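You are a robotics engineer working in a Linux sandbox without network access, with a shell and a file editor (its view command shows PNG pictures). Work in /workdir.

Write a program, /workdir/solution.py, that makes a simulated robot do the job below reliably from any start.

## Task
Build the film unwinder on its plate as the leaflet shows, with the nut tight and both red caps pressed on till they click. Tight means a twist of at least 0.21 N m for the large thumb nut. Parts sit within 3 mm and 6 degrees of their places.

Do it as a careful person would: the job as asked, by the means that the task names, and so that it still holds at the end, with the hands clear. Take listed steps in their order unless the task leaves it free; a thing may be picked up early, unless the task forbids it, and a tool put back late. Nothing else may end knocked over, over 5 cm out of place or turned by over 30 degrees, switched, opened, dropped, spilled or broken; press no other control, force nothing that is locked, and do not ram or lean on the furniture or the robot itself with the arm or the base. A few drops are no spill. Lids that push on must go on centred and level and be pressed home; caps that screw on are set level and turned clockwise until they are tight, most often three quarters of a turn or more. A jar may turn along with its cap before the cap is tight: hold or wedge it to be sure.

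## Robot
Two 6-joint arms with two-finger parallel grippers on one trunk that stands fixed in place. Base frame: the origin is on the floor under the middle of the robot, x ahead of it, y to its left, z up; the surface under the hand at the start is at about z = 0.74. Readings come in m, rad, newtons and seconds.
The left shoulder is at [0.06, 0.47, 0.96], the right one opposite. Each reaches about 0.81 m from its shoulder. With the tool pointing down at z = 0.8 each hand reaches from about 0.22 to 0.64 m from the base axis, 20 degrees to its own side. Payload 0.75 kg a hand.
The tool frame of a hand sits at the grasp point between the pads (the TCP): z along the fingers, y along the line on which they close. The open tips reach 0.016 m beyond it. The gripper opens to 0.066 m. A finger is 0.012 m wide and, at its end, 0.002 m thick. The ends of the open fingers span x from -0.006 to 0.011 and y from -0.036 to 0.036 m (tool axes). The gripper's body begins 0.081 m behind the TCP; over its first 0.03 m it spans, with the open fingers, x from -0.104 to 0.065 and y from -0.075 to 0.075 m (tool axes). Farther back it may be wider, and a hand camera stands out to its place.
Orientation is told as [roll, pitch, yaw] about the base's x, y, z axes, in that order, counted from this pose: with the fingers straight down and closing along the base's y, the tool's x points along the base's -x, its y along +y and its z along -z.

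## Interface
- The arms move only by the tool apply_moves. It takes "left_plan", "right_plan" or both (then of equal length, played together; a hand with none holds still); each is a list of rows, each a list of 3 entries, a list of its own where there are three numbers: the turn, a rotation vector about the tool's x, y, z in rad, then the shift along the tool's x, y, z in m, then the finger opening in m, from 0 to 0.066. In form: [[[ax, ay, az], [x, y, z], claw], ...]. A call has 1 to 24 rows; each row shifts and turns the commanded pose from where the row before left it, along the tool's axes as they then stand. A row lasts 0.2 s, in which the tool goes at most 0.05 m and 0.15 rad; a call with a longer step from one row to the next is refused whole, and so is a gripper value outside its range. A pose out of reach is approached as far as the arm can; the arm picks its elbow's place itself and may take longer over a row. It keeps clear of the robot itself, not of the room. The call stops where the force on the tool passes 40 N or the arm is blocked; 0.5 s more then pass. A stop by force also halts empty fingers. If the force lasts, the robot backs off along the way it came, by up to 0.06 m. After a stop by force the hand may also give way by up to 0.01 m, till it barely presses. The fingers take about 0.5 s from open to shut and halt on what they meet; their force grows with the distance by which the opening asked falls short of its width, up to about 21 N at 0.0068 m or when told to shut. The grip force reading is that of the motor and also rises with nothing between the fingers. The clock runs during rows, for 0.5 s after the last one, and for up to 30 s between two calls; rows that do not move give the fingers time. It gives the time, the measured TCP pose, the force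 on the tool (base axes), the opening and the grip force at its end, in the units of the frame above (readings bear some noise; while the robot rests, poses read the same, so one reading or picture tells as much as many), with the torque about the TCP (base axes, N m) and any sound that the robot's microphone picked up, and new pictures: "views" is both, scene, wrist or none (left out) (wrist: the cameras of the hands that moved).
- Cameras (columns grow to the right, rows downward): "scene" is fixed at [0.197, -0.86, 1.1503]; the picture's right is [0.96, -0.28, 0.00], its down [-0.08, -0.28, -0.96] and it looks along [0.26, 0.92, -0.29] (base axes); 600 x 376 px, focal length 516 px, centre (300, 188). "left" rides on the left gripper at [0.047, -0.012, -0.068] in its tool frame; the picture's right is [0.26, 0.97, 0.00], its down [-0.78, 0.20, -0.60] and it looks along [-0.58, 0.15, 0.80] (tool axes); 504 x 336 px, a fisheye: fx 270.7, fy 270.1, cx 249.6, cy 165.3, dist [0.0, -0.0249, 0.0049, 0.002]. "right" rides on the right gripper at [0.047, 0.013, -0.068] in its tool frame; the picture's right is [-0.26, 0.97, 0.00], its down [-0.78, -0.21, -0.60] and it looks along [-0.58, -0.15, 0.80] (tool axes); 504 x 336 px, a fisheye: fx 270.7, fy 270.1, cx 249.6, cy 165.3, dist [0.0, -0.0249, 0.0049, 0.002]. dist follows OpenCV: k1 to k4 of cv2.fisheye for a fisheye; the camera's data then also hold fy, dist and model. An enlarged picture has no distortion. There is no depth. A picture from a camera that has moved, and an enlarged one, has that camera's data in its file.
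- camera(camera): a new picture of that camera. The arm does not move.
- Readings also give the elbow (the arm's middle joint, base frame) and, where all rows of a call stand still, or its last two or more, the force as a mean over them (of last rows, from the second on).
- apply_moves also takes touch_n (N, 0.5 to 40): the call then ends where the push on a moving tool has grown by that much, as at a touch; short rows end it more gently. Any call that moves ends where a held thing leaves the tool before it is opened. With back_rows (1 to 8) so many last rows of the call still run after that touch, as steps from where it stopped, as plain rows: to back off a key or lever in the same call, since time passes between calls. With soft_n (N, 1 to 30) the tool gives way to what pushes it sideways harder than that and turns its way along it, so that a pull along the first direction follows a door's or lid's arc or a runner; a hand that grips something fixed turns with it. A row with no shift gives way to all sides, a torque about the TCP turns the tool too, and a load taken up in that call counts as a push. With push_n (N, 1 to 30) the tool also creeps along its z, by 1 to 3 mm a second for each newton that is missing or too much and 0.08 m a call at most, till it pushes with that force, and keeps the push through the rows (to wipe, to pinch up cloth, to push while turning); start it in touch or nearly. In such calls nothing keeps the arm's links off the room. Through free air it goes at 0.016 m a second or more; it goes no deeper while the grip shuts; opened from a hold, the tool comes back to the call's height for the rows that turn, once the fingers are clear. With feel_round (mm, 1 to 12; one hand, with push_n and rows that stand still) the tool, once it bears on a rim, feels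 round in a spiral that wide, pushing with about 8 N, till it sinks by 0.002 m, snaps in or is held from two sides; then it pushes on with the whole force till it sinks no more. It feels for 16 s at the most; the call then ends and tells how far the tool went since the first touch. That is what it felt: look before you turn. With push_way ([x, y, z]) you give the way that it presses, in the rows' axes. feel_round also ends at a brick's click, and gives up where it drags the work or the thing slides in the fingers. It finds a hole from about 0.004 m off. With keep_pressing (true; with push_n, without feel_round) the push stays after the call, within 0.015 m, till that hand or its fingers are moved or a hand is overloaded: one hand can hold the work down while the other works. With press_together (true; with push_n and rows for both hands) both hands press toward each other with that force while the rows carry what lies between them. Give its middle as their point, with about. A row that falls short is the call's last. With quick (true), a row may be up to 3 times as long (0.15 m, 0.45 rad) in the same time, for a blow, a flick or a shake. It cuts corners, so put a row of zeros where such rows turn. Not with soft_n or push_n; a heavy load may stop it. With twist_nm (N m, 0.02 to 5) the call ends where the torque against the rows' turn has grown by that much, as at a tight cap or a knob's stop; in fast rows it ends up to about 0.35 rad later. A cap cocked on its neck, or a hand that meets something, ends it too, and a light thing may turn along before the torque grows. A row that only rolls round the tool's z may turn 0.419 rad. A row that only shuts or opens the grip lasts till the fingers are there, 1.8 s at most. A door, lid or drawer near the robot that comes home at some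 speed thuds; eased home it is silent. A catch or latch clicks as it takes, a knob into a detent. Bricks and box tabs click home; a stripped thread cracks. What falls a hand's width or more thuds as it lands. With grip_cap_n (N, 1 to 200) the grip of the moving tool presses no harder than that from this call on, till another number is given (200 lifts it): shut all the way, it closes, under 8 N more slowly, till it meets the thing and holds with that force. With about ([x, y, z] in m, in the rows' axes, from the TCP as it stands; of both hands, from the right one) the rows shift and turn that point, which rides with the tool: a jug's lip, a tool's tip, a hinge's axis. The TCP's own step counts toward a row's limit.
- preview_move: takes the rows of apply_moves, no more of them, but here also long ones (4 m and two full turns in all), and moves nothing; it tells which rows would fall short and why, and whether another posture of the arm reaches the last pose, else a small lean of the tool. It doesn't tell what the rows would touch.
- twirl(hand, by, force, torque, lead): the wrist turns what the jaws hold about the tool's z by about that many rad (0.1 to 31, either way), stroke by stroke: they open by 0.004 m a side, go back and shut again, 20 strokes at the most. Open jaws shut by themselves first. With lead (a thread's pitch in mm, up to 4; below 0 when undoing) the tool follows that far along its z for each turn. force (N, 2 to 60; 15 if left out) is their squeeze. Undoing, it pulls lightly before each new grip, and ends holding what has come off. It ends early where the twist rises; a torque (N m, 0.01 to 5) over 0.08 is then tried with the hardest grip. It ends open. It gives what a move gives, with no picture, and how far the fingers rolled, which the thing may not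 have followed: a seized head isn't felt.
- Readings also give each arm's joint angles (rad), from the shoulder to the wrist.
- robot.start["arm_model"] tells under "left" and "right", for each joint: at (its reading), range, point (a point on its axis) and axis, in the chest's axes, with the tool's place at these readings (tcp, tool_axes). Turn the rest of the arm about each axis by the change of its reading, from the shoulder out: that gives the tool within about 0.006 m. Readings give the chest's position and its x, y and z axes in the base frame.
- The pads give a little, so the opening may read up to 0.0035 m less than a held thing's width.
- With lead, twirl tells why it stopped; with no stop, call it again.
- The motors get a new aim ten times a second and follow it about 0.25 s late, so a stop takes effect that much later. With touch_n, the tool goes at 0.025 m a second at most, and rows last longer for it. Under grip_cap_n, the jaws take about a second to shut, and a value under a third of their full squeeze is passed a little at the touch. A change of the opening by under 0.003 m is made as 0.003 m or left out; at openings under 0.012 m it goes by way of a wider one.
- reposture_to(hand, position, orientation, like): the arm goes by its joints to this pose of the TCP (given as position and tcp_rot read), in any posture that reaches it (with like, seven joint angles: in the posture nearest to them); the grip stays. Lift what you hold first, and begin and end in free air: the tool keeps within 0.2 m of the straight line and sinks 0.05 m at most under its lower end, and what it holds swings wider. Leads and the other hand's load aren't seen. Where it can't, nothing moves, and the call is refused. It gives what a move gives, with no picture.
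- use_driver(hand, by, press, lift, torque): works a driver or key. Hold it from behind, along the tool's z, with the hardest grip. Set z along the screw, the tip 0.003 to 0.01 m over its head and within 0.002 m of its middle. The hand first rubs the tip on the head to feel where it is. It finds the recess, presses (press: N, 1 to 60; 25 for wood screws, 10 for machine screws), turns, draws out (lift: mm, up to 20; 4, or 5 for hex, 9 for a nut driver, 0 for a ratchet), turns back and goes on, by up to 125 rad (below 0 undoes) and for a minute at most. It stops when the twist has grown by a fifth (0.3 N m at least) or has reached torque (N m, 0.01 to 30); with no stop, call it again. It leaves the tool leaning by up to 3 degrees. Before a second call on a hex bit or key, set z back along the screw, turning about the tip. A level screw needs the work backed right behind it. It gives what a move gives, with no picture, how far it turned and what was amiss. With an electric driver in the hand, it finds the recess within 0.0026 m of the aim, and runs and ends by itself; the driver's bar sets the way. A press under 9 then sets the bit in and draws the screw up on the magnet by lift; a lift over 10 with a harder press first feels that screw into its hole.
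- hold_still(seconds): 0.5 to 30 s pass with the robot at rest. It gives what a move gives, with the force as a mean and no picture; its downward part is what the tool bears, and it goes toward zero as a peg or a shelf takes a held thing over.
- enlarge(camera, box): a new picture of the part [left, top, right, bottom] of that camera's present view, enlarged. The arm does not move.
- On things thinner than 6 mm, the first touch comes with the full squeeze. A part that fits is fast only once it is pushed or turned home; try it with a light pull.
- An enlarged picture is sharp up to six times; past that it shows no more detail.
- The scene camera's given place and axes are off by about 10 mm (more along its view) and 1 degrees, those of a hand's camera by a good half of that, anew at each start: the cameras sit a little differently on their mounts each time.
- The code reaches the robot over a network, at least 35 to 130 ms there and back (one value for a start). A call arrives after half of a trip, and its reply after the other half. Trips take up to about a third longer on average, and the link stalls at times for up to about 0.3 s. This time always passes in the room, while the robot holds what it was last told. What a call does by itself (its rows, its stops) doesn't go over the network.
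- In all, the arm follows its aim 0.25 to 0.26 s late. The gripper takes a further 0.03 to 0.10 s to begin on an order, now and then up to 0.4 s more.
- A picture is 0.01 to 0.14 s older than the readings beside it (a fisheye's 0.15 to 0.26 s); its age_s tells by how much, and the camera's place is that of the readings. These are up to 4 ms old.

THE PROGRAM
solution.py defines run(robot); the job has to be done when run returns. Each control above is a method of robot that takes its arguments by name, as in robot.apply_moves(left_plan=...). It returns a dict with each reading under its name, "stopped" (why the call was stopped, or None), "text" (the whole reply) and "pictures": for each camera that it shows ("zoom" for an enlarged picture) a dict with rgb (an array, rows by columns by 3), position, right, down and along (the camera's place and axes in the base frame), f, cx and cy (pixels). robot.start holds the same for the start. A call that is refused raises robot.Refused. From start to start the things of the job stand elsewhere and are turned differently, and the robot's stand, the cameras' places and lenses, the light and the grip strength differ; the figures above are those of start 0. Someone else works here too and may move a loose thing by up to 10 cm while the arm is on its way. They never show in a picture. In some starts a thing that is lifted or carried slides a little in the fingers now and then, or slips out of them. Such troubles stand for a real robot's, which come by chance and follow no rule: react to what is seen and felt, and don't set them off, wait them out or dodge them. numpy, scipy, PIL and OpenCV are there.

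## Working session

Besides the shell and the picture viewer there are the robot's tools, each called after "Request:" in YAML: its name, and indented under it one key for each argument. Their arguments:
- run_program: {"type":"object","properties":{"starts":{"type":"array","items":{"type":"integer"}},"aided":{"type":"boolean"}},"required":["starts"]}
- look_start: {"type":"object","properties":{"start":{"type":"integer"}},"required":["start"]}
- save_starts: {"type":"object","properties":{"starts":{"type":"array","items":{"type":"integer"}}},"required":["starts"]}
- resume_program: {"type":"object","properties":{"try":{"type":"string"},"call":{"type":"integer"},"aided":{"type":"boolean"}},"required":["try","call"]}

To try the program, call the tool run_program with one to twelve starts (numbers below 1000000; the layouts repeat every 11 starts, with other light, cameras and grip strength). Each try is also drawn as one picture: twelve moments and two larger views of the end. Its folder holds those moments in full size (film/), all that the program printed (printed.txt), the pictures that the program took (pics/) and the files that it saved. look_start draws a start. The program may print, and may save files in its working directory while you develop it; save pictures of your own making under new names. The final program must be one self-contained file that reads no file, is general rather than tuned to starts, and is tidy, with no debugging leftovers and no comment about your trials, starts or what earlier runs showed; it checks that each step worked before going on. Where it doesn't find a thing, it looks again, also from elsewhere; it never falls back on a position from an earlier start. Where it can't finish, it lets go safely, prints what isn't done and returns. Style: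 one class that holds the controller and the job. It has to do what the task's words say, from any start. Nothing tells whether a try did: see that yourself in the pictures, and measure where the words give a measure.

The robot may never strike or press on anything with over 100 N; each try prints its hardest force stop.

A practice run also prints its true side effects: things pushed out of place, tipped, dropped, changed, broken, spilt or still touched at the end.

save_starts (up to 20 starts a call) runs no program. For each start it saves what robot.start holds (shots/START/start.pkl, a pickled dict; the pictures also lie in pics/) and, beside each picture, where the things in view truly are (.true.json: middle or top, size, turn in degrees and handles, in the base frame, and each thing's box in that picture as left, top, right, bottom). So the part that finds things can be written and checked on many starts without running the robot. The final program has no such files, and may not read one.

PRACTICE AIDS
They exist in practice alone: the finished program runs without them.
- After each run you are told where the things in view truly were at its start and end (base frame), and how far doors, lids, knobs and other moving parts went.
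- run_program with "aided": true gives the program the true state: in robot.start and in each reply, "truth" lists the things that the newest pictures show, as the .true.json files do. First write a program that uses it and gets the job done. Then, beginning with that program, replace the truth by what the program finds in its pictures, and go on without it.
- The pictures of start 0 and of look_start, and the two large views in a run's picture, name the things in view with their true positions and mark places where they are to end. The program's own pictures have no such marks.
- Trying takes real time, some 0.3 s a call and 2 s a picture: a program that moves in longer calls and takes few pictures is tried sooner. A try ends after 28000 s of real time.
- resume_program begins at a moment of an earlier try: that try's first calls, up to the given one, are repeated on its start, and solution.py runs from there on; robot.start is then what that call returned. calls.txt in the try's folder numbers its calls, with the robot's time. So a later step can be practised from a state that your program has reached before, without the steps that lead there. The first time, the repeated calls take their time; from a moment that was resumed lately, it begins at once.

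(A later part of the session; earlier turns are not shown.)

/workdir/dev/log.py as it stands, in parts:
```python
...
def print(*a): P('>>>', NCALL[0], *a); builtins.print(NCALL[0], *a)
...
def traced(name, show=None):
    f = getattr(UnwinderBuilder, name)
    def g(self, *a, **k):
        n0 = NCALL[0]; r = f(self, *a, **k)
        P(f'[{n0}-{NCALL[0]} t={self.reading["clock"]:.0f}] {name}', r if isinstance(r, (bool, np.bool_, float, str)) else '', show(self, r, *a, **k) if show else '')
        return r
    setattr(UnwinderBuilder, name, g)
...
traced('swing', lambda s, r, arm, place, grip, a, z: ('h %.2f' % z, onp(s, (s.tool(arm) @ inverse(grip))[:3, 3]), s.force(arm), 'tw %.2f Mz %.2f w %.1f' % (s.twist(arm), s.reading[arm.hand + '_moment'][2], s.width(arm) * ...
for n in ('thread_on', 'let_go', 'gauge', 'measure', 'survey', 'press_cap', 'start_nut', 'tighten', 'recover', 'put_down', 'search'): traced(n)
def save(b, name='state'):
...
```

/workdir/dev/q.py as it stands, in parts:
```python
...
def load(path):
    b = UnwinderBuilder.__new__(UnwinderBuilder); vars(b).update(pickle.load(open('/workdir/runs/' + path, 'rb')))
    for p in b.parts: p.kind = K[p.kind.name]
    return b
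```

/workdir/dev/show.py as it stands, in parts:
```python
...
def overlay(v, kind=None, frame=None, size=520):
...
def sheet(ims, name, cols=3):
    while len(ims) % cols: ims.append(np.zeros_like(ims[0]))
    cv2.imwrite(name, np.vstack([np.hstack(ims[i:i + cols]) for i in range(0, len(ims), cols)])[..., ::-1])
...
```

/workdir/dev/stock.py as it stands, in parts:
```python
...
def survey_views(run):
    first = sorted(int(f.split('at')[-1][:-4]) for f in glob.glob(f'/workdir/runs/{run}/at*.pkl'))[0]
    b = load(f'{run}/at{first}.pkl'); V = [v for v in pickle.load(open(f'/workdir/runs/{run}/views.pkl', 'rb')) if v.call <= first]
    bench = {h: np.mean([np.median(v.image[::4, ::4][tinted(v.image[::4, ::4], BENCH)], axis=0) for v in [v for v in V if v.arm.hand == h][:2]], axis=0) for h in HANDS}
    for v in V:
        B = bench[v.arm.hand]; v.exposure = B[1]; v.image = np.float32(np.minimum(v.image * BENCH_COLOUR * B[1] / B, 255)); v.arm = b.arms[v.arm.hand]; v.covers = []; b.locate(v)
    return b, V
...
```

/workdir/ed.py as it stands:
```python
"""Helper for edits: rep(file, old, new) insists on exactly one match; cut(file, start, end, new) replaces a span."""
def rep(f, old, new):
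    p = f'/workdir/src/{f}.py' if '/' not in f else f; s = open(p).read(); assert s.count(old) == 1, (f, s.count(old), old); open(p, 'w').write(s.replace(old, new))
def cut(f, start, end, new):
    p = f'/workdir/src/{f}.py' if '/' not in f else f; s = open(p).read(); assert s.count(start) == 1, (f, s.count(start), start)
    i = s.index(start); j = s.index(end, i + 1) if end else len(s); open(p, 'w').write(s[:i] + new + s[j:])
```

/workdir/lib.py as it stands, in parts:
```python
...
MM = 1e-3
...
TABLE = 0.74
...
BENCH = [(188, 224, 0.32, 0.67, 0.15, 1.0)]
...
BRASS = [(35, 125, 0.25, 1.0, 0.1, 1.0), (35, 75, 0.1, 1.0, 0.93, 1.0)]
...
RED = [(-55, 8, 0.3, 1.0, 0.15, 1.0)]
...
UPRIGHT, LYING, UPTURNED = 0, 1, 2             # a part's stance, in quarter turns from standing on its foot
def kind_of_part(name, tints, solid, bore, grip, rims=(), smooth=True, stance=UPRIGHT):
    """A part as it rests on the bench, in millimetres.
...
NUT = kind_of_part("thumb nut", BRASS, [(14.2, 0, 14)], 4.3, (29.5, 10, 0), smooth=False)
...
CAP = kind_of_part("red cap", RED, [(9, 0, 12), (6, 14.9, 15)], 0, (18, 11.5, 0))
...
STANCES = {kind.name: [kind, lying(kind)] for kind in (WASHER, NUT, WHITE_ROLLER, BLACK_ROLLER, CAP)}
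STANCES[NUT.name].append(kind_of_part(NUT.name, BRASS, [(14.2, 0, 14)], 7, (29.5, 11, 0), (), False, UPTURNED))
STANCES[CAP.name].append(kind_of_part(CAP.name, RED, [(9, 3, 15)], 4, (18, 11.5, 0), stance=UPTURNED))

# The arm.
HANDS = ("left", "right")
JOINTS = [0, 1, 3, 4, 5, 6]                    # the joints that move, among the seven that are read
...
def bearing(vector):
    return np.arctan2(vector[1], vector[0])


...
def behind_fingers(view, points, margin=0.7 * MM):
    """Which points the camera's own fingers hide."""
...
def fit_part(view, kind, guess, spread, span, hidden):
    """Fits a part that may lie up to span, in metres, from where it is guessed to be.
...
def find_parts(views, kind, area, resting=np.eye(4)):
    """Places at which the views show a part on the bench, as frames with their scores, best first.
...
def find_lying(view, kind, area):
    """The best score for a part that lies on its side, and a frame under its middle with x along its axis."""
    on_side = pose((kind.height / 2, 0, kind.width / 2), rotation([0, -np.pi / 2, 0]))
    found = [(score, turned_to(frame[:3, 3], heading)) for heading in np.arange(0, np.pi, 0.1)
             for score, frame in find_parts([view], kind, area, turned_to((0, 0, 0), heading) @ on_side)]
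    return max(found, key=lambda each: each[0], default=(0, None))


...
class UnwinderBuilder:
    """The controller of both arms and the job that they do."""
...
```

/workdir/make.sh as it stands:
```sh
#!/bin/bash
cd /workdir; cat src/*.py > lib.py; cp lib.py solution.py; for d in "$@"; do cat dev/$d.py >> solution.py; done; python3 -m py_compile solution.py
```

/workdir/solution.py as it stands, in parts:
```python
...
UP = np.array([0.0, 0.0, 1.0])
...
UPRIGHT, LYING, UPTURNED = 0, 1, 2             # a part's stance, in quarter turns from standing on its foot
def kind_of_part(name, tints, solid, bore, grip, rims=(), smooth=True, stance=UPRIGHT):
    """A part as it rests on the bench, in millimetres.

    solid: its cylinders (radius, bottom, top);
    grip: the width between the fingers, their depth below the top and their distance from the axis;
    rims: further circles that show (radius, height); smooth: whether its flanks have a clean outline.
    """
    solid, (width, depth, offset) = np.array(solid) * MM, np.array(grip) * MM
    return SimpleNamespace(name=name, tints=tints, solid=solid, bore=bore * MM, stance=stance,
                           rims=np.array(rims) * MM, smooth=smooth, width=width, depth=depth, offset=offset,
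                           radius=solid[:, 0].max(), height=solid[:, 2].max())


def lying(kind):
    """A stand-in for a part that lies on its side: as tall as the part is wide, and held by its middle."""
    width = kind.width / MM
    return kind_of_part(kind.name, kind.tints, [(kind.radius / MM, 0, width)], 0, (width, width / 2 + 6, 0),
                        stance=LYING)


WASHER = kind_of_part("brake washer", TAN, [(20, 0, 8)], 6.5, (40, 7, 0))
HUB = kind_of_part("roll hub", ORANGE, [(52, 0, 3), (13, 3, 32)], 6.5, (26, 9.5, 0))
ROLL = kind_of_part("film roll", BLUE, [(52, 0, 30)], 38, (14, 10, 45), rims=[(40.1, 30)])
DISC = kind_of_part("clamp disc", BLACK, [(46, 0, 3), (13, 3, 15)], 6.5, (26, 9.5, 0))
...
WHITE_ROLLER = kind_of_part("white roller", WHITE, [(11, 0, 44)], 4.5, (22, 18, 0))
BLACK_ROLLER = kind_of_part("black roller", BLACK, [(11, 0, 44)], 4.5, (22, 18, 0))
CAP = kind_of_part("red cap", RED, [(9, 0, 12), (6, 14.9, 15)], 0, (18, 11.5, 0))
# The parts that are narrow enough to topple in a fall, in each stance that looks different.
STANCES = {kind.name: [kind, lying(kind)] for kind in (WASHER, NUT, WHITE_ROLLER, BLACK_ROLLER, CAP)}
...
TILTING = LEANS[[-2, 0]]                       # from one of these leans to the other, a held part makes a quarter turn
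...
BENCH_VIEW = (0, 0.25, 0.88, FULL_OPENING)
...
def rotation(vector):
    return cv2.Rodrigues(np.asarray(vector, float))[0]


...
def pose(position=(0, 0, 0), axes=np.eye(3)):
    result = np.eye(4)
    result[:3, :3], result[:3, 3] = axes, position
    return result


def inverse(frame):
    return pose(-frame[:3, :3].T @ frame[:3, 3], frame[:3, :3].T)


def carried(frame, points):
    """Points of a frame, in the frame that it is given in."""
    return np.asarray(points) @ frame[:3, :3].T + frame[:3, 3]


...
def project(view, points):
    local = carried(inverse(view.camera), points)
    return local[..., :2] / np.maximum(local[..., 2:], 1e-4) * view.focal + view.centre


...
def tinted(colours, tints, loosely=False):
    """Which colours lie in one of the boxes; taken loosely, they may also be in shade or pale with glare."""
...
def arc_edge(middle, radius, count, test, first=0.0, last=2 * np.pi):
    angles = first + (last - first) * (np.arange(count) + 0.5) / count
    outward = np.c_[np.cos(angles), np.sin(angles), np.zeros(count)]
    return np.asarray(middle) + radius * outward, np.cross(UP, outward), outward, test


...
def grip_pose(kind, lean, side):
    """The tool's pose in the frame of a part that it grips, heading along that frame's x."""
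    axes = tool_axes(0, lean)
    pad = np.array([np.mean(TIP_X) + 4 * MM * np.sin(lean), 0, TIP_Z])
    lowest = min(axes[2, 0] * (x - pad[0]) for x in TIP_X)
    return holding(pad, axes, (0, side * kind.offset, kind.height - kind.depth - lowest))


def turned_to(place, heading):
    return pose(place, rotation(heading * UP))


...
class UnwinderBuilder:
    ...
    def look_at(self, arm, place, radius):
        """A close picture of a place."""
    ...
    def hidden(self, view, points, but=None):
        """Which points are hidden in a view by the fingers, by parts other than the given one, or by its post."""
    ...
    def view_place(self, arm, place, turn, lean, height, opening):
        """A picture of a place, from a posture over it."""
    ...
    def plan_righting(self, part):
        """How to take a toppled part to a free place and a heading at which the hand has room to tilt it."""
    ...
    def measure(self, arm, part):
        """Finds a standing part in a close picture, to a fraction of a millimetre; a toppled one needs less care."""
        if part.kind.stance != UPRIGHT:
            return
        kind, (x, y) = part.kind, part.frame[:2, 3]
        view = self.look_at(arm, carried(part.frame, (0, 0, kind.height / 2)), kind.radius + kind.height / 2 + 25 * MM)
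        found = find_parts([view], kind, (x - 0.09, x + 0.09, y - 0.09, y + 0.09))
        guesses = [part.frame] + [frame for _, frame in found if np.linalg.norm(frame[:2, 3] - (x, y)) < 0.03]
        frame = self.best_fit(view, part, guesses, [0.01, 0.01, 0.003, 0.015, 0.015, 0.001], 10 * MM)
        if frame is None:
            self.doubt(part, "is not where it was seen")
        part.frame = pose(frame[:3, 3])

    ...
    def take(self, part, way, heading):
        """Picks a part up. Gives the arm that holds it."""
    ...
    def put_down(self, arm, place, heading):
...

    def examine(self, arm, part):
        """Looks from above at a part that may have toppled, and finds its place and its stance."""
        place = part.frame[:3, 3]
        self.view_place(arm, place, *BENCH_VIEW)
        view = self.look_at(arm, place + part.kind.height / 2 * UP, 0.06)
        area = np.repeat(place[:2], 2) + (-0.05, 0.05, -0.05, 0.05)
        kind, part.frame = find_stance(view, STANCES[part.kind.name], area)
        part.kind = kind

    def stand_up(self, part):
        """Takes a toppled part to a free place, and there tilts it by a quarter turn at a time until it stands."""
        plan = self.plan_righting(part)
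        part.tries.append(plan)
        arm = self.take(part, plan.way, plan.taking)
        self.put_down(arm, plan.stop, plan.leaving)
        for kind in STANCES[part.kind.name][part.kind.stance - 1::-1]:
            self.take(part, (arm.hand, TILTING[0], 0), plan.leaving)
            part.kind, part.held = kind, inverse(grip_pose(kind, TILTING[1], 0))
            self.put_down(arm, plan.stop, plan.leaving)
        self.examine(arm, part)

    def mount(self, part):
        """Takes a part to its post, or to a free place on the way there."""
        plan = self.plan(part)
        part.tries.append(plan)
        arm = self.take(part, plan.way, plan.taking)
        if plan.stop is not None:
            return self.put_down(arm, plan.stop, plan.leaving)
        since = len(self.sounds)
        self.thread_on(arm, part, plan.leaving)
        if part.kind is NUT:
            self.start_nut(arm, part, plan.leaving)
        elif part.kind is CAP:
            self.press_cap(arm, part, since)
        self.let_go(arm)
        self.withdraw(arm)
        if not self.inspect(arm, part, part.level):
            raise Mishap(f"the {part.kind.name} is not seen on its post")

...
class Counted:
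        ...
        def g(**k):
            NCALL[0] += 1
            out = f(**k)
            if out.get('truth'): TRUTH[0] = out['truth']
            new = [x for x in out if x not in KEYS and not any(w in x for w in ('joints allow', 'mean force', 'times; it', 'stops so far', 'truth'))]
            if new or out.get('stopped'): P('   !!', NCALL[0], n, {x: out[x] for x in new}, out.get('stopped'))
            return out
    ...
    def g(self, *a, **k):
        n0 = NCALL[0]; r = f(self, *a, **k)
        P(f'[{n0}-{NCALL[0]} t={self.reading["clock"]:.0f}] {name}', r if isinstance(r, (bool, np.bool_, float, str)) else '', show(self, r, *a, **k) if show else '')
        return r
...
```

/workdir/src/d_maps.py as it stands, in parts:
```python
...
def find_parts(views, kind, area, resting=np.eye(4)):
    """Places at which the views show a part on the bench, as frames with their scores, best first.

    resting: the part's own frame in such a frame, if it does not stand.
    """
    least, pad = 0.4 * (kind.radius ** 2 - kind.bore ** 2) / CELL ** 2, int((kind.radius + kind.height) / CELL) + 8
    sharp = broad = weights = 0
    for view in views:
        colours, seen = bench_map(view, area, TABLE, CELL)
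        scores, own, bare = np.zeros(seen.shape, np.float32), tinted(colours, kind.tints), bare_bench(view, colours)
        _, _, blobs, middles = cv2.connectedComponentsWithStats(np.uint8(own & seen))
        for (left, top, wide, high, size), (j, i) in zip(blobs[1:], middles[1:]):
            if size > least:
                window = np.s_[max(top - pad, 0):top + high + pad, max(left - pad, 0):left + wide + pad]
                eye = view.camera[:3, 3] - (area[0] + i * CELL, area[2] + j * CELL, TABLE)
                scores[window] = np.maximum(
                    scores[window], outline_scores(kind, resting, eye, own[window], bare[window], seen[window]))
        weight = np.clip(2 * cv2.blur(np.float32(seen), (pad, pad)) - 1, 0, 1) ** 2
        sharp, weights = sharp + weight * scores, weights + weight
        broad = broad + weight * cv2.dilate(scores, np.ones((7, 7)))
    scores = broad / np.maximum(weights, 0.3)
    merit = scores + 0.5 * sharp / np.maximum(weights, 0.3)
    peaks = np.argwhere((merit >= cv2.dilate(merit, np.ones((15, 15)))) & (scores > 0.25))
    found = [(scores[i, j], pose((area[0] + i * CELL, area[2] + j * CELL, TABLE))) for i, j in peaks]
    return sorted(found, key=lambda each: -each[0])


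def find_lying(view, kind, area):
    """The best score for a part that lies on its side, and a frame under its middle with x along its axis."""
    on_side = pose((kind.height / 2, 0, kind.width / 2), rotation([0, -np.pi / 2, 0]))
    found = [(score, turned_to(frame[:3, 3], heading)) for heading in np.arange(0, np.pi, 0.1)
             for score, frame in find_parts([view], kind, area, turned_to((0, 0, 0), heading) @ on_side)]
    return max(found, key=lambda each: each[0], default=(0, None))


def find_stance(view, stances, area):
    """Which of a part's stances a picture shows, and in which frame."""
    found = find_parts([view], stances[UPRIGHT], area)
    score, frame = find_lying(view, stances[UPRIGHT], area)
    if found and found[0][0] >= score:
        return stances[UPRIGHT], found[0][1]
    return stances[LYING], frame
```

```bash
cd /workdir; grep "SHOT\|>>>\|righting\|TOPPLED\|grip \|!!" runs/054_start96001/log.txt | cut -c1-200; python3 - <<'EOF'
import sys; sys.path.insert(0,'/workdir/dev')
from show import *
V = [v for v in pickle.load(open('/workdir/runs/054_start96001/views.pkl','rb')) if hasattr(v,'shot')]
sheet([overlay(v, size=260) for v in V], 'v/a.png', 6)
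EOF
```

```text
righting namespace(way=('right', np.float64(0.22499999999999942), 0), cost=np.float64(5.153653051169113), taking=np.float64(0.4499999999999984), leaving=np.float64(2.249999999999997), stop=array([ 0.3
[289-290 t=281] grip  width 28.8 force 21.9
SHOT 309 ('thumb nut', 0, array([ 0.3, -0.2,  0.7]))
SHOT 314 ('thumb nut', 0, array([ 0.3, -0.2,  0.7]))
SHOT 319 ('thumb nut', 0, array([ 0.3, -0.2,  0.7]))
[336-337 t=336] grip  width 28.7 force 18.0
SHOT 354 ('thumb nut', 1, array([ 0.3, -0.2,  0.7]))
SHOT 359 ('thumb nut', 1, array([ 0.3, -0.2,  0.7]))
SHOT 364 ('thumb nut', 1, array([ 0.3, -0.2,  0.7]))
[378-379 t=388] grip  width 28.5 force 22.0
SHOT 397 ('thumb nut', 2, array([ 0.3, -0.2,  0.7]))
SHOT 402 ('thumb nut', 2, array([ 0.3, -0.2,  0.7]))
SHOT 407 ('thumb nut', 2, array([ 0.3, -0.2,  0.7]))
TOPPLED 407
righting namespace(way=('right', np.float64(0.07499999999999951), 0), cost=np.float64(5.150419486730359), taking=np.float64(-0.30000000000000115), leaving=np.float64(2.0999999999999974), stop=array([ 
[423-424 t=441] grip  width 17.2 force 20.2
SHOT 444 ('red cap', 0, array([ 0.4, -0.3,  0.7]))
SHOT 449 ('red cap', 0, array([ 0.4, -0.3,  0.7]))
SHOT 454 ('red cap', 0, array([ 0.4, -0.3,  0.7]))
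[471-472 t=499] grip  width 17.2 force 19.9
SHOT 489 ('red cap', 1, array([ 0.4, -0.3,  0.7]))
SHOT 494 ('red cap', 1, array([ 0.4, -0.3,  0.7]))
SHOT 499 ('red cap', 1, array([ 0.4, -0.3,  0.7]))
[513-514 t=551] grip  width 17.2 force 20.3
SHOT 532 ('red cap', 2, array([ 0.4, -0.3,  0.7]))
SHOT 537 ('red cap', 2, array([ 0.4, -0.3,  0.7]))
SHOT 542 ('red cap', 2, array([ 0.4, -0.3,  0.7]))
TOPPLED 542
righting namespace(way=('right', np.float64(0.37499999999999933), 0), cost=np.float64(4.7229761505532935), taking=np.float64(0.5999999999999983), leaving=np.float64(2.3999999999999972), stop=array([ 0
[558-559 t=603] grip  width 20.8 force 21.6
SHOT 578 ('black roller', 0, array([ 0.3, -0. ,  0.7]))
SHOT 583 ('black roller', 0, array([ 0.3, -0. ,  0.7]))
SHOT 588 ('black roller', 0, array([ 0.3, -0. ,  0.7]))
[605-606 t=658] grip  width 20.9 force 18.6
SHOT 624 ('black roller', 1, array([ 0.3, -0. ,  0.7]))
SHOT 629 ('black roller', 1, array([ 0.3, -0. ,  0.7]))
SHOT 634 ('black roller', 1, array([ 0.3, -0. ,  0.7]))
TOPPLED 634
righting namespace(way=('right', np.float64(0.14999999999999947), 0), cost=np.float64(4.372790843504425), taking=np.float64(0.8999999999999981), leaving=np.float64(-0.600000000000001), stop=array([ 0.
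[655-656 t=714] grip  width 21.0 force 18.3
SHOT 676 ('white roller', 0, array([ 0.4, -0.2,  0.7]))
SHOT 681 ('white roller', 0, array([ 0.4, -0.2,  0.7]))
SHOT 686 ('white roller', 0, array([ 0.4, -0.2,  0.7]))
[703-704 t=765] grip  width 21.0 force 17.4
SHOT 722 ('white roller', 1, array([ 0.4, -0.2,  0.7]))
SHOT 727 ('white roller', 1, array([ 0.4, -0.2,  0.7]))
SHOT 732 ('white roller', 1, array([ 0.4, -0.2,  0.7]))
TOPPLED 732
```

View /workdir/v/a.png

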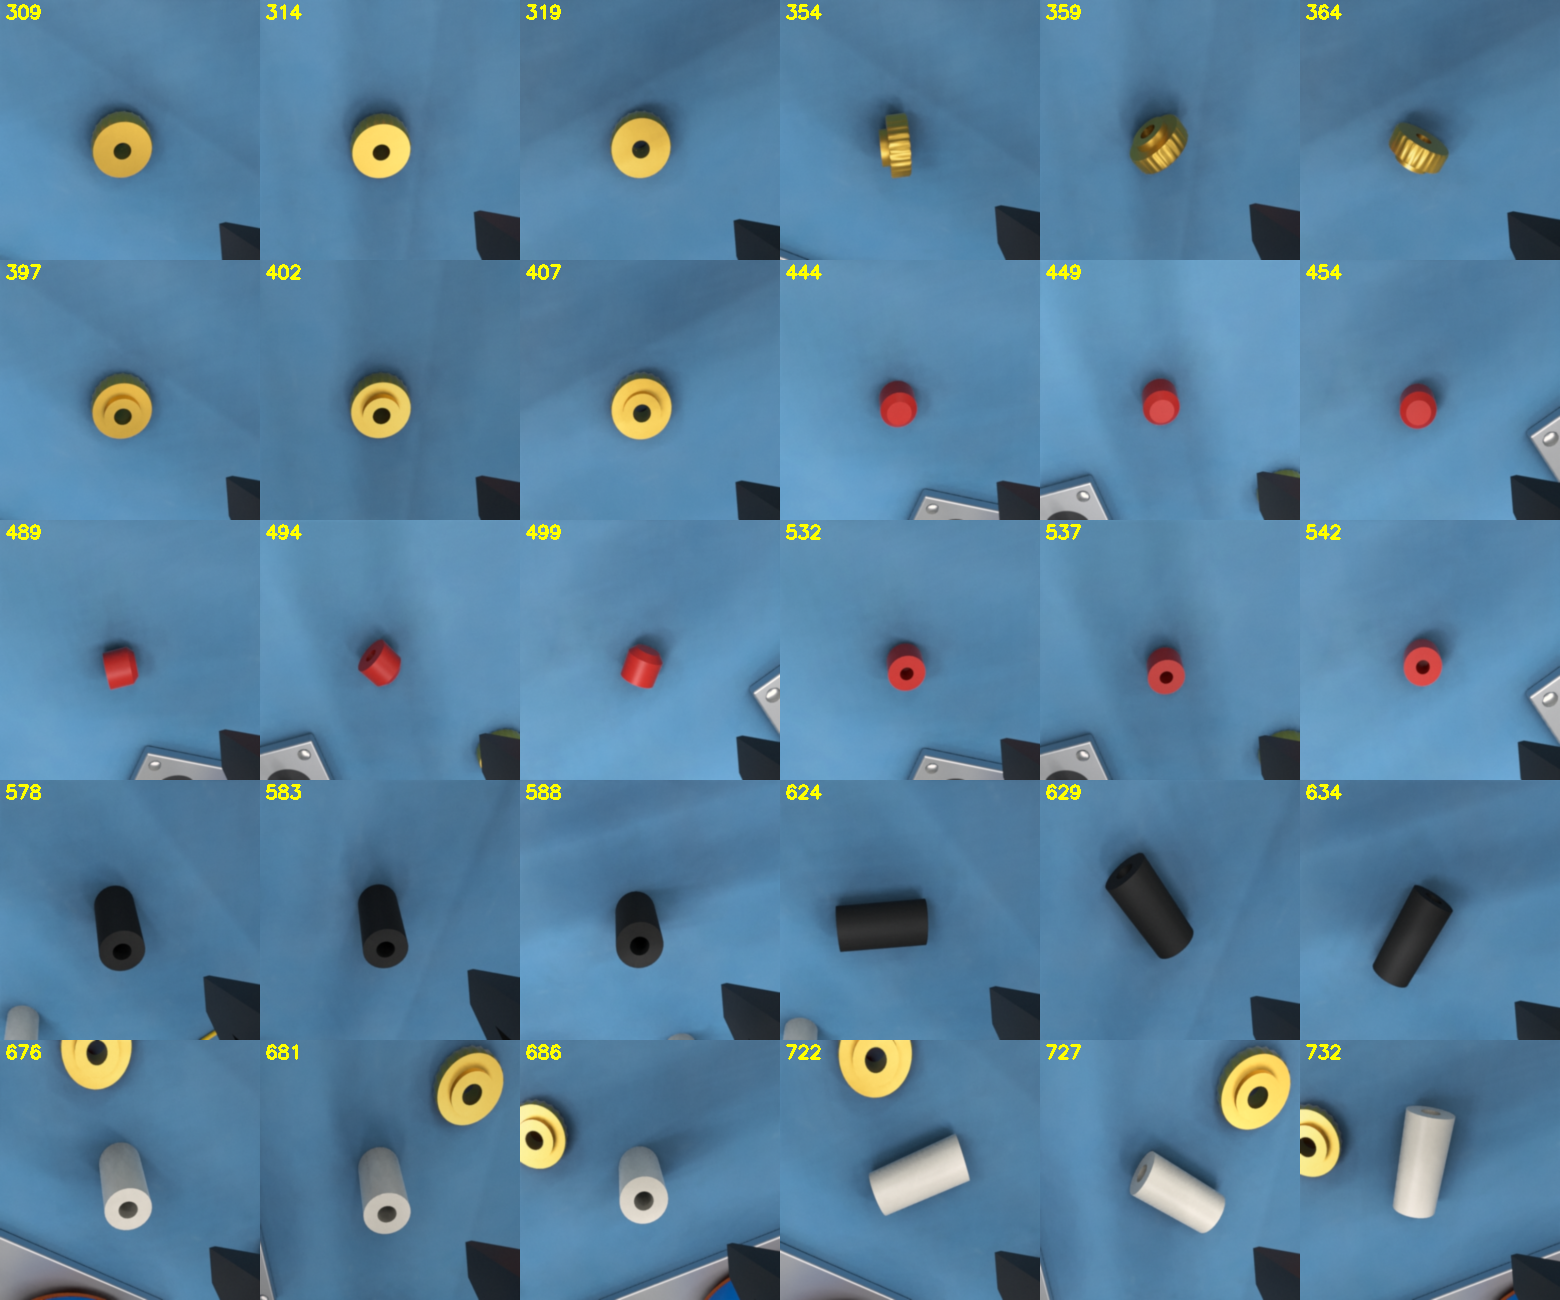

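```bash
cd /workdir; python3 - <<'EOF'
import sys; sys.path.insert(0, '/workdir')
from ed import *
cut('a_head', 'STANCES[NUT.name].append', '\n# The arm.', '''STANCES[NUT.name] += [kind_of_part(NUT.name, BRASS, [(14.2, 0, 10), (9, 10, 14)], 4.3, (29.5, 12, 0),
                                   smooth=False, stance=UPTURNED)]
STANCES[CAP.name] += [kind_of_part(CAP.name, RED, [(9, 3, 15)], 3.3, (18, 11.5, 0), stance=UPTURNED)]
''')
EOF
./make.sh; cat > dev/stance.py <<'EOF'
import sys, time; sys.path.insert(0,'/workdir/dev')
from show import *
np.set_printoptions(linewidth=200, suppress=True, precision=1)
ims = []
for run in sys.argv[1:]:
  for v in pickle.load(open(f'/workdir/runs/{run}/views.pkl','rb')):
    if not hasattr(v, 'shot'): continue
    v.image = np.float32(v.image); name, st, place = v.shot; area = np.repeat(place[:2], 2) + (-0.05, 0.05, -0.05, 0.05)
    out = []
    for kind in STANCES[name][::2]:
        found = find_parts([v], kind, area)
        if not found: out.append('none'); continue
        fit = max((fit_part(v, kind, found[0][1], [0.01, 0.01, 0.003, 0.015, 0.015, 0.001], span, lambda p: behind_fingers(v, p)) for span in (5 * MM, 0)), key=lambda f: f.share)
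        out.append('st%d reg %.2f fit %.2f n%d dz %.1f' % (kind.stance, found[0][0], fit.share, fit.count, (fit.frame[2, 3] - TABLE) * 1e3))
        if kind.stance == 2 and st == 2: ims.append(overlay(v, kind, fit.frame, 520))
    t = time.time(); s, f = find_lying(v, STANCES[name][0], area)
    print(v.call, name[:5], 'true', st, '|', ' | '.join(out), '| lying %.2f' % s, *(() if f is None else ((f[:2, 3] - place[:2]) * 1e3, '%.2f' % bearing(f[:3, 0]))), '%.1fs' % (time.time() - t))
sheet(ims, 'v/a.png', 3)
EOF
python3 dev/stance.py 054_start96001
```

```text
309 thumb true 0 | st0 reg 1.00 fit 1.00 n72 dz 0.8 | st2 reg 1.00 fit 0.38 n43 dz 4.8 | lying 0.99 [-4. -4.] 0.30 0.2s
314 thumb true 0 | st0 reg 0.98 fit 1.00 n72 dz 0.8 | st2 reg 1.00 fit 0.38 n43 dz 4.9 | lying 0.99 [ 2. -6.] 2.30 0.2s
319 thumb true 0 | st0 reg 0.99 fit 1.00 n72 dz 1.0 | st2 reg 1.00 fit 0.40 n45 dz 4.9 | lying 0.94 [-2. -0.] 3.00 0.2s
354 thumb true 1 | st0 reg 0.56 fit 0.24 n17 dz -1.3 | st2 reg 0.58 fit 0.27 n30 dz 0.3 | lying 0.93 [ 2. -2.] 2.40 0.2s
359 thumb true 1 | st0 reg 0.84 fit 0.36 n26 dz -0.3 | st2 reg 0.89 fit 0.40 n45 dz 0.4 | lying 0.96 [ 2. -2.] 2.40 0.2s
364 thumb true 1 | st0 reg 0.52 fit 0.26 n19 dz 0.5 | st2 reg 0.54 fit 0.37 n41 dz 1.6 | lying 0.75 [ 2. -2.] 2.00 0.2s
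397 thumb true 2 | st0 reg 0.97 fit 0.50 n36 dz -3.2 | st2 reg 1.00 fit 0.83 n93 dz 3.6 | lying 0.99 [-4. -4.] 0.30 0.2s
402 thumb true 2 | st0 reg 0.97 fit 0.50 n36 dz -3.7 | st2 reg 0.99 fit 0.81 n91 dz 3.8 | lying 0.99 [ 2. -6.] 1.90 0.2s
407 thumb true 2 | st0 reg 0.98 fit 0.53 n38 dz -3.6 | st2 reg 1.00 fit 0.84 n94 dz 3.6 | lying 0.94 [-2.  0.] 0.30 0.2s
444 red c true 0 | st0 reg 1.00 fit 0.92 n121 dz -0.6 | st2 reg 1.00 fit 0.56 n40 dz -2.7 | lying 1.00 [-2. -2.] 0.80 0.2s
449 red c true 0 | st0 reg 1.00 fit 0.95 n126 dz -0.7 | st2 reg 1.00 fit 0.56 n40 dz -2.8 | lying 1.00 [ 0. -4.] 3.00 0.2s
454 red c true 0 | st0 reg 1.00 fit 0.98 n129 dz -0.4 | st2 reg 1.00 fit 0.56 n40 dz -2.9 | lying 1.00 [ 0. -2.] 0.70 0.2s
489 red c true 1 | st0 reg 0.94 fit 0.39 n52 dz -6.2 | st2 reg 0.92 fit 0.24 n17 dz -1.2 | lying 0.96 [0. 0.] 1.90 0.2s
494 red c true 1 | st0 reg 0.99 fit 0.39 n51 dz -5.0 | st2 reg 0.98 fit 0.28 n20 dz -1.0 | lying 1.00 [2. 0.] 2.10 0.2s
499 red c true 1 | st0 reg 1.00 fit 0.36 n48 dz -0.3 | st2 reg 0.98 fit 0.24 n17 dz -2.2 | lying 1.00 [ 2. -2.] 0.60 0.2s
532 red c true 2 | st0 reg 1.00 fit 0.68 n90 dz 3.3 | st2 reg 1.00 fit 1.00 n72 dz 0.1 | lying 1.00 [0. 2.] 0.00 0.2s
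537 red c true 2 | st0 reg 1.00 fit 0.68 n90 dz 3.8 | st2 reg 1.00 fit 1.00 n72 dz 0.7 | lying 1.00 [0. 2.] 1.40 0.2s
542 red c true 2 | st0 reg 1.00 fit 0.67 n88 dz 4.0 | st2 reg 1.00 fit 1.00 n72 dz 0.7 | lying 1.00 [0. 0.] 0.70 0.2s
578 black true 0 | st0 reg 0.97 fit 0.99 n142 dz -0.5 | lying 0.92 [4. 4.] 1.00 0.3s
583 black true 0 | st0 reg 0.98 fit 0.99 n142 dz -0.3 | lying 0.92 [-2.  4.] 2.00 0.3s
588 black true 0 | st0 reg 0.99 fit 0.99 n142 dz -0.5 | lying 0.83 [12. -2.] 3.10 0.3s
624 black true 1 | st0 reg 0.48 fit 0.09 n13 dz 1.5 | lying 0.98 [ 6. -8.] 2.40 0.3s
629 black true 1 | st0 reg 0.64 fit 0.08 n11 dz -0.7 | lying 1.00 [ 6. -6.] 2.40 0.3s
634 black true 1 | st0 reg 0.56 fit 0.15 n21 dz -1.2 | lying 0.99 [ 6. -6.] 2.40 0.3s
676 white true 0 | st0 reg 0.94 fit 1.00 n144 dz 1.0 | lying 0.83 [4. 6.] 0.80 0.3s
681 white true 0 | st0 reg 0.85 fit 0.99 n142 dz 0.8 | lying 0.76 [-2.  8.] 1.80 0.3s
686 white true 0 | st0 reg 1.00 fit 0.99 n142 dz 0.9 | lying 0.75 [10. -2.] 2.80 0.3s
722 white true 1 | st0 reg 0.48 fit 0.09 n13 dz 0.8 | lying 0.94 [-10.   4.] 2.60 0.3s
727 white true 1 | st0 reg 0.45 fit 0.18 n26 dz -2.3 | lying 0.99 [-8.  4.] 2.60 0.3s
732 white true 1 | st0 reg 0.70 fit 0.35 n51 dz -2.8 | lying 0.99 [-6.  4.] 2.60 0.3s
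```

```bash
cd /workdir; cp bak/src_044/d_maps.py src/d_maps.py; cat > /tmp/e2.py <<'EOF'
import sys; sys.path.insert(0, '/workdir')
from ed import *
rep('a_head', 'radius=solid[:, 0].max(), height=solid[:, 2].max())', 'radius=solid[:, 0].max(), height=width if stance == LYING else solid[:, 2].max())')
cut('a_head', 'def lying(kind):', '\n\nWASHER =', '''def stances_of(kind, solid, bore=None):
    """A part upright, on its side and, if its foot is unlike its top and has the given bore, upside down.

    solid: its cylinders, with those that don't show while it stands.
    """
    width, height = kind.width / MM, kind.height / MM
    stances = [kind, kind_of_part(kind.name, kind.tints, solid, 0, (width, width / 2 + 6, 0), stance=LYING)]
    if bore is not None:
        solid = [(radius, height - top, height - bottom) for radius, bottom, top in solid]
        stances.append(kind_of_part(kind.name, kind.tints, solid, bore, (width, 12, 0), (), kind.smooth, UPTURNED))
    return stances
''')
cut('a_head', '# The parts that are narrow enough', '\n# The arm.', '''# The parts that the fingers can span, and so stand up again after a fall.
STANCES = {stances[UPRIGHT].name: stances for stances in (
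    stances_of(WASHER, [(20, 0, 8)]), stances_of(NUT, [(9, 0, 4), (14.7, 4, 14)], 4.3),
    stances_of(WHITE_ROLLER, [(11, 0, 44)]), stances_of(BLACK_ROLLER, [(11, 0, 44)]),
    stances_of(CAP, [(9, 0, 12), (6, 14.9, 15)], 3.3))}
STANDING_SPREAD = [0.01, 0.01, 0.003, 0.015, 0.015, 0.001]    # of the frame of a part that stands on the bench
''')
rep('h_hand', 'guesses, [0.01, 0.01, 0.003, 0.015, 0.015, 0.001], 10 * MM)', 'guesses, STANDING_SPREAD, 10 * MM)')
rep('d_maps', '''    return sorted(found, key=lambda each: -each[0])
''', '''    return sorted(found, key=lambda each: -each[0])


def centroid(polygon):
    moments = cv2.moments(polygon)
    return np.float32([moments["m10"], moments["m01"]]) / max(moments["m00"], 1e-9)


def fit_lying(view, kind, guess):
    """Matches the outline of a part that lies on its side to the patch of its colour that is nearest to a guess.

    Gives the share by which they overlap, and a frame on the bench under the part, with x towards its foot.
    """
    aim = project(view, guess[:3, 3] + kind.height / 2 * UP).tolist()
    patches, _ = cv2.findContours(np.uint8(tinted(view.image, kind.tints)), cv2.RETR_EXTERNAL, cv2.CHAIN_APPROX_SIMPLE)
    if not patches:
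        return 0.0, guess
    patch = max((np.float32(cv2.convexHull(each)) for each in patches),
                key=lambda hull: cv2.pointPolygonTest(hull, aim, True) + np.sqrt(cv2.contourArea(hull)) / 4)
    ray = view.camera[:3, :3] @ np.r_[centroid(patch) + 0.5 - view.centre, view.focal]
    middle = view.camera[:3, 3] + ray * (TABLE + kind.height / 2 - view.camera[2, 3]) / ray[2]
    rims = np.vstack([arc_edge((0, 0, level), radius, 24, None)[0] for radius, *ends in kind.solid for level in ends])
    on_side = pose((kind.solid[:, 2].max() / 2, 0, 0), rotation([0, -np.pi / 2, 0]))

    def overlap(heading):
        outline = cv2.convexHull(np.float32(project(view, carried(turned_to(middle, heading) @ on_side, rims))))
        shared, _ = cv2.intersectConvexConvex(outline + centroid(patch) - centroid(outline), patch)
        return shared / (cv2.contourArea(outline) + cv2.contourArea(patch) - shared)

    heading = max(np.arange(-np.pi, np.pi, 0.05), key=overlap)
    return overlap(heading), turned_to(np.r_[middle[:2], TABLE], heading)


def find_stance(view, stances, guess, hidden):
    """The kind, among its stances, and the frame of a part near a guess; upright if the picture leaves it open."""
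    x, y = guess[:2, 3]
    found = [frame for _, frame in find_parts([view], stances[UPRIGHT], (x - 0.06, x + 0.06, y - 0.06, y + 0.06))]
    guess = min(found, key=partial(apart, guess), default=guess)
    fit, kind = max(((fit_part(view, kind, guess, STANDING_SPREAD, span, hidden), kind)
                     for kind in stances if kind.stance != LYING for span in (5 * MM, 0)),
                    key=lambda each: each[0].share)
    if fit.share > 0.65:
        return kind, pose(fit.frame[:3, 3])
    overlap, frame = fit_lying(view, stances[LYING], guess)
    return (stances[LYING], frame) if overlap > 0.8 else (stances[UPRIGHT], guess)
''')
cut('i_fast', '    def examine(self, arm, part):', '    def mount(self, part):', '''    def examine(self, arm, part):
        """Looks from above at a part that may have toppled, and finds its stance and its place."""
        self.view_place(arm, part.frame[:3, 3], *BENCH_VIEW)
        view = self.look_at(arm, carried(part.frame, (0, 0, part.kind.height / 2)), 0.06)
        part.kind, part.frame = find_stance(view, STANCES[part.kind.name], part.frame,
                                            lambda points: self.hidden(view, points, part))

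    def stand_up(self, part):
        """Takes a toppled part to a free place, and there tilts it by a quarter turn at a time until it stands."""
        plan = self.plan_righting(part)
        part.tries.append(plan)
        before, after = TILTING if np.cos(plan.taking - bearing(part.frame[:3, 0])) > 0 else TILTING[::-1]
        arm = self.take(part, plan.way, plan.taking)
        self.put_down(arm, plan.stop, plan.leaving)
        for kind in STANCES[part.kind.name][part.kind.stance - 1::-1]:
            self.take(part, (arm.hand, before, 0), plan.leaving)
            part.kind, part.held = kind, inverse(grip_pose(kind, after, 0))
            self.put_down(arm, plan.stop, plan.leaving)
        self.examine(arm, part)

''')
EOF
python3 /tmp/e2.py; ./make.sh; cat > dev/stance.py <<'EOF'
import sys, time; sys.path.insert(0,'/workdir/dev')
from show import *
np.set_printoptions(linewidth=200, suppress=True, precision=1)
ims = []
for run in sys.argv[1:]:
  for v in pickle.load(open(f'/workdir/runs/{run}/views.pkl','rb')):
    if not hasattr(v, 'shot'): continue
    v.image = np.float32(v.image); name, st, place = v.shot; area = np.repeat(place[:2], 2) + (-0.05, 0.05, -0.05, 0.05)
    out = []; g = pose(place + (.008, -.006, 0)); g[2, 3] = TABLE; hid = lambda p: behind_fingers(v, p)
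    found = find_parts([v], STANCES[name][0], area)
    for kind in STANCES[name][::2]:
        if not found: out.append('none'); continue
        fit = max((fit_part(v, kind, found[0][1], STANDING_SPREAD, span, hid) for span in (5 * MM, 0)), key=lambda f: f.share)
        out.append('st%d %.2f n%d dz %.1f' % (kind.stance, fit.share, fit.count, (fit.frame[2, 3] - TABLE) * 1e3))
    t = time.time(); s, f = fit_lying(v, STANCES[name][1], g); k, fr = find_stance(v, STANCES[name], g, hid)
    print(v.call, name[:5], 'true', st, 'got', k.stance, '' if k.stance == st else 'WRONG', '|', ' | '.join(out), '| lying %.2f' % s, (fr[:2, 3] - place[:2]) * 1e3, '%.2f' % bearing(f[:3, 0]), '%.1fs' % (time.time() - t))
EOF
python3 dev/stance.py 054_start96001; awk 'length>120' solution.py
```

```text
309 thumb true 0 got 0  | st0 1.00 n72 dz 0.8 | st2 0.38 n43 dz -1.6 | lying 0.84 [ 0.2 -0.9] -2.49 0.1s
314 thumb true 0 got 0  | st0 1.00 n72 dz 0.8 | st2 0.40 n45 dz -2.2 | lying 0.85 [ 0.3 -0.9] -1.49 0.1s
319 thumb true 0 got 0  | st0 1.00 n72 dz 1.0 | st2 0.40 n45 dz -1.7 | lying 0.79 [ 0.5 -0.6] 2.86 0.1s
354 thumb true 1 got 1  | st0 0.24 n17 dz -1.3 | st2 0.29 n33 dz -2.1 | lying 0.93 [ 1.8 -2.4] -0.84 0.1s
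359 thumb true 1 got 1  | st0 0.36 n26 dz -0.3 | st2 0.33 n37 dz 0.8 | lying 0.95 [ 1.  -1.6] -0.79 0.1s
364 thumb true 1 got 0 WRONG | st0 0.26 n19 dz 0.5 | st2 0.35 n39 dz 1.9 | lying 0.75 [ 4. -2.] -0.99 0.1s
397 thumb true 2 got 2  | st0 0.50 n36 dz -3.2 | st2 0.83 n93 dz -2.6 | lying 0.86 [1.9 0.8] -2.49 0.1s
402 thumb true 2 got 2  | st0 0.50 n36 dz -3.7 | st2 0.81 n91 dz -2.6 | lying 0.86 [0.4 1.4] -1.39 0.1s
407 thumb true 2 got 2  | st0 0.53 n38 dz -3.6 | st2 0.84 n94 dz -2.7 | lying 0.80 [ 2.3 -0.6] 2.86 0.1s
444 red c true 0 got 0  | st0 0.92 n121 dz -0.6 | st2 0.56 n40 dz -2.7 | lying 0.93 [ 1.  -1.2] 0.51 0.1s
449 red c true 0 got 0  | st0 0.95 n126 dz -0.7 | st2 0.56 n40 dz -2.8 | lying 0.93 [ 0.5 -0.9] 1.51 0.1s
454 red c true 0 got 0  | st0 0.98 n129 dz -0.4 | st2 0.56 n40 dz -2.9 | lying 0.90 [ 1.2 -2. ] -0.54 0.1s
489 red c true 1 got 1  | st0 0.39 n52 dz -6.2 | st2 0.24 n17 dz -1.2 | lying 0.97 [ 1.4 -0.1] -1.04 0.1s
494 red c true 1 got 1  | st0 0.39 n51 dz -5.0 | st2 0.29 n21 dz -1.2 | lying 0.97 [ 1.4 -0.8] -1.04 0.1s
499 red c true 1 got 1  | st0 0.36 n48 dz -0.3 | st2 0.24 n17 dz -2.2 | lying 0.98 [ 1.9 -1.1] -1.04 0.1s
532 red c true 2 got 2  | st0 0.68 n90 dz 3.3 | st2 1.00 n72 dz 0.1 | lying 0.93 [-0.6  1.5] 0.51 0.1s
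537 red c true 2 got 2  | st0 0.68 n90 dz 3.8 | st2 1.00 n72 dz 0.7 | lying 0.92 [-0.8  1.7] 1.51 0.1s
542 red c true 2 got 2  | st0 0.67 n88 dz 4.0 | st2 1.00 n72 dz 0.7 | lying 0.90 [-0.2  1.3] -0.59 0.1s
578 black true 0 got 0  | st0 0.99 n142 dz -0.5 | lying 0.81 [ 1.3 -1. ] -2.14 0.1s
583 black true 0 got 0  | st0 0.99 n142 dz -0.3 | lying 0.82 [ 0.4 -1. ] -1.14 0.1s
588 black true 0 got 0  | st0 0.99 n142 dz -0.5 | lying 0.69 [ 1.7 -1.6] -0.04 0.1s
624 black true 1 got 1  | st0 0.09 n13 dz 1.5 | lying 0.97 [ 6.3 -6.6] 2.41 0.1s
629 black true 1 got 1  | st0 0.08 n11 dz -0.7 | lying 0.96 [ 7.5 -8. ] 2.41 0.1s
634 black true 1 got 1  | st0 0.15 n21 dz -1.2 | lying 0.96 [ 6.5 -6.1] -0.74 0.1s
676 white true 0 got 0  | st0 1.00 n144 dz 1.0 | lying 0.78 [-0.9  0.7] -2.34 0.0s
681 white true 0 got 0  | st0 0.99 n142 dz 0.8 | lying 0.74 [-1.2  0.6] -1.34 0.0s
686 white true 0 got 0  | st0 0.99 n142 dz 0.9 | lying 0.69 [-0.5  0.4] -0.24 0.0s
722 white true 1 got 1  | st0 0.09 n13 dz 0.8 | lying 0.98 [-9.   4.6] 2.56 0.1s
727 white true 1 got 1  | st0 0.18 n26 dz -2.3 | lying 0.99 [-8.5  4.3] 2.56 0.1s
732 white true 1 got 1  | st0 0.35 n51 dz -2.8 | lying 0.99 [-9.3  4.8] 2.56 0.1s
```

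```bash
cd /workdir; python3 - <<'EOF'
import sys; sys.path.insert(0,'/workdir/dev')
from show import *
V = [v for v in pickle.load(open('/workdir/runs/054_start96001/views.pkl','rb')) if v.call in (354, 359, 364)]
ims = []
for mode in range(3):
  for v in V:
    im = np.float32(v.image); h, w = im.shape[:2]; c = np.s_[h//4:3*h//4, w//4:3*w//4]
    m = [tinted(im, BRASS), tinted(im, BRASS, True), ~tinted(im, BENCH)][mode]
    o = np.uint8(np.where(m[..., None], im, (255, 0, 255)))[c]
    ims.append(cv2.resize(o, (330, 330)))
sheet(ims, 'v/a.png', 3)
EOF
```

```text
(no output)
```

View /workdir/v/a.png

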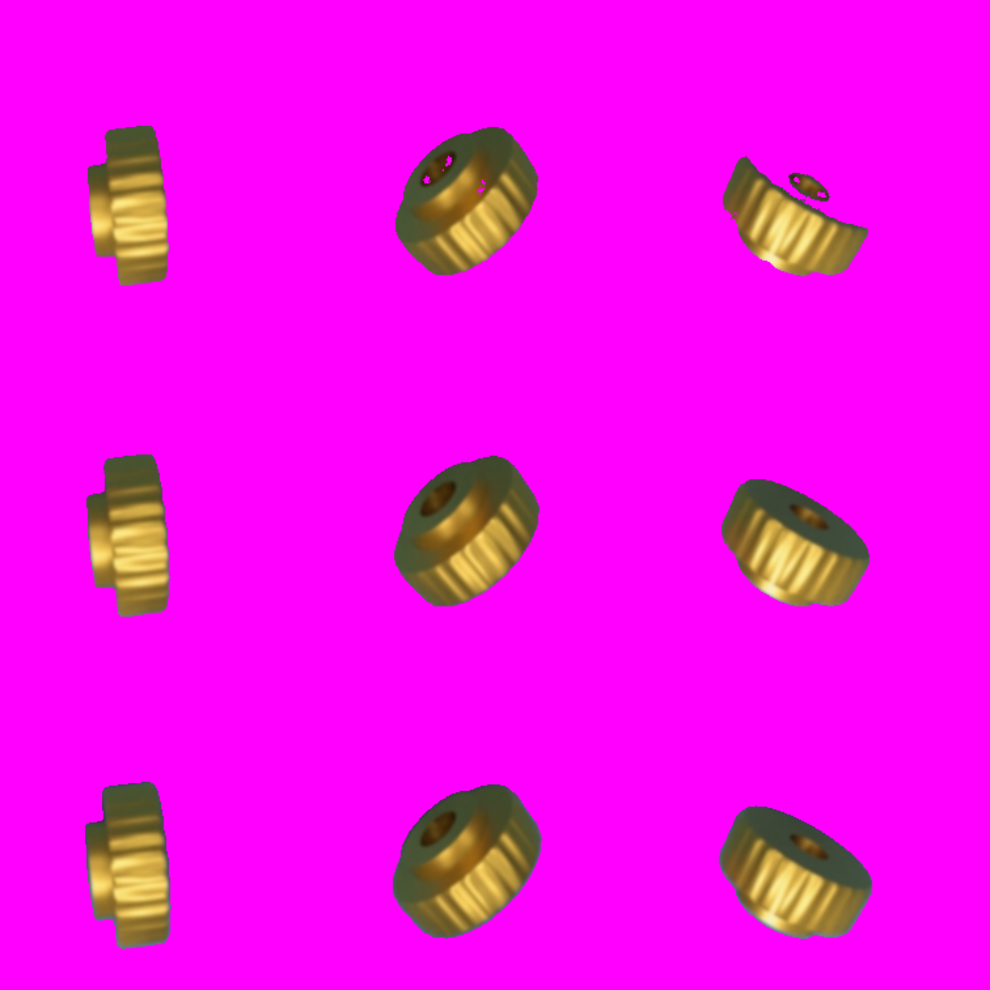

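```bash
cd /workdir; python3 - <<'EOF'
import sys; sys.path.insert(0, '/workdir')
from ed import *
rep('d_maps', '''    patches, _ = cv2.findContours(np.uint8(tinted(view.image, kind.tints)), cv2.RETR_EXTERNAL, cv2.CHAIN_APPROX_SIMPLE)
''', '''    own = np.uint8(tinted(view.image, kind.tints, True))
    patches, _ = cv2.findContours(own, cv2.RETR_EXTERNAL, cv2.CHAIN_APPROX_SIMPLE)
''')
rep('d_maps', 'if overlap > 0.8 else', 'if overlap > 0.75 else')
rep('/workdir/dev/log.py', "for n in ('thread_on',", "traced('examine', lambda s, r, arm, part: (part.kind.name, 'stance', part.kind.stance, part.frame[:3, 3] * 1e3, '%.2f' % bearing(part.frame[:3, 0])))\ntraced('plan_righting', lambda s, r, part: (part.kind.name, r.way[0], np.round([*r.way[1:], r.cost, r.taking, r.leaving, *r.stop], 2).tolist()))\nfor n in ('thread_on',")
EOF
cat > dev/t2.py <<'EOF'
_build = UnwinderBuilder.build
def build(self):
    for part in self.parts:
        if part.held is not None and not part.fitted: part.frame = None; part.tries = []
    _build(self)
UnwinderBuilder.build = build
EOF
./make.sh; python3 dev/stance.py 054_start96001 | grep "true 1\|WRONG"; tail -1 runs/054_start96001/calls.txt; echo 054_start96001/at732.pkl > dev/resume.txt; ./make.sh log t2
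```

```text
354 thumb true 1 got 1  | st0 0.24 n17 dz -1.3 | st2 0.29 n33 dz -2.1 | lying 0.95 [ 1.8 -2.4] -0.89 0.1s
359 thumb true 1 got 1  | st0 0.36 n26 dz -0.3 | st2 0.33 n37 dz 0.8 | lying 0.97 [ 1.  -1.6] -0.84 0.1s
364 thumb true 1 got 1  | st0 0.26 n19 dz 0.5 | st2 0.35 n39 dz 1.9 | lying 0.95 [ 2.3 -2.3] -0.94 0.1s
489 red c true 1 got 1  | st0 0.39 n52 dz -6.2 | st2 0.24 n17 dz -1.2 | lying 0.97 [ 1.4 -0.1] -1.04 0.1s
494 red c true 1 got 1  | st0 0.39 n51 dz -5.0 | st2 0.29 n21 dz -1.2 | lying 0.99 [ 1.4 -0.8] -1.04 0.1s
499 red c true 1 got 1  | st0 0.36 n48 dz -0.3 | st2 0.24 n17 dz -2.2 | lying 0.99 [ 1.9 -1.1] -1.04 0.1s
624 black true 1 got 1  | st0 0.09 n13 dz 1.5 | lying 0.97 [ 6.3 -6.6] 2.41 0.1s
629 black true 1 got 1  | st0 0.08 n11 dz -0.7 | lying 0.96 [ 7.5 -7.9] -0.74 0.1s
634 black true 1 got 1  | st0 0.15 n21 dz -1.2 | lying 0.95 [ 6.5 -6.1] -0.74 0.1s
722 white true 1 got 1  | st0 0.09 n13 dz 0.8 | lying 0.98 [-9.   4.6] 2.56 0.1s
727 white true 1 got 1  | st0 0.18 n26 dz -2.3 | lying 0.98 [-8.4  4.2] 2.56 0.1s
732 white true 1 got 1  | st0 0.35 n51 dz -2.8 | lying 0.99 [-9.4  4.9] 2.56 0.1s
732 800.5 s enlarge
```

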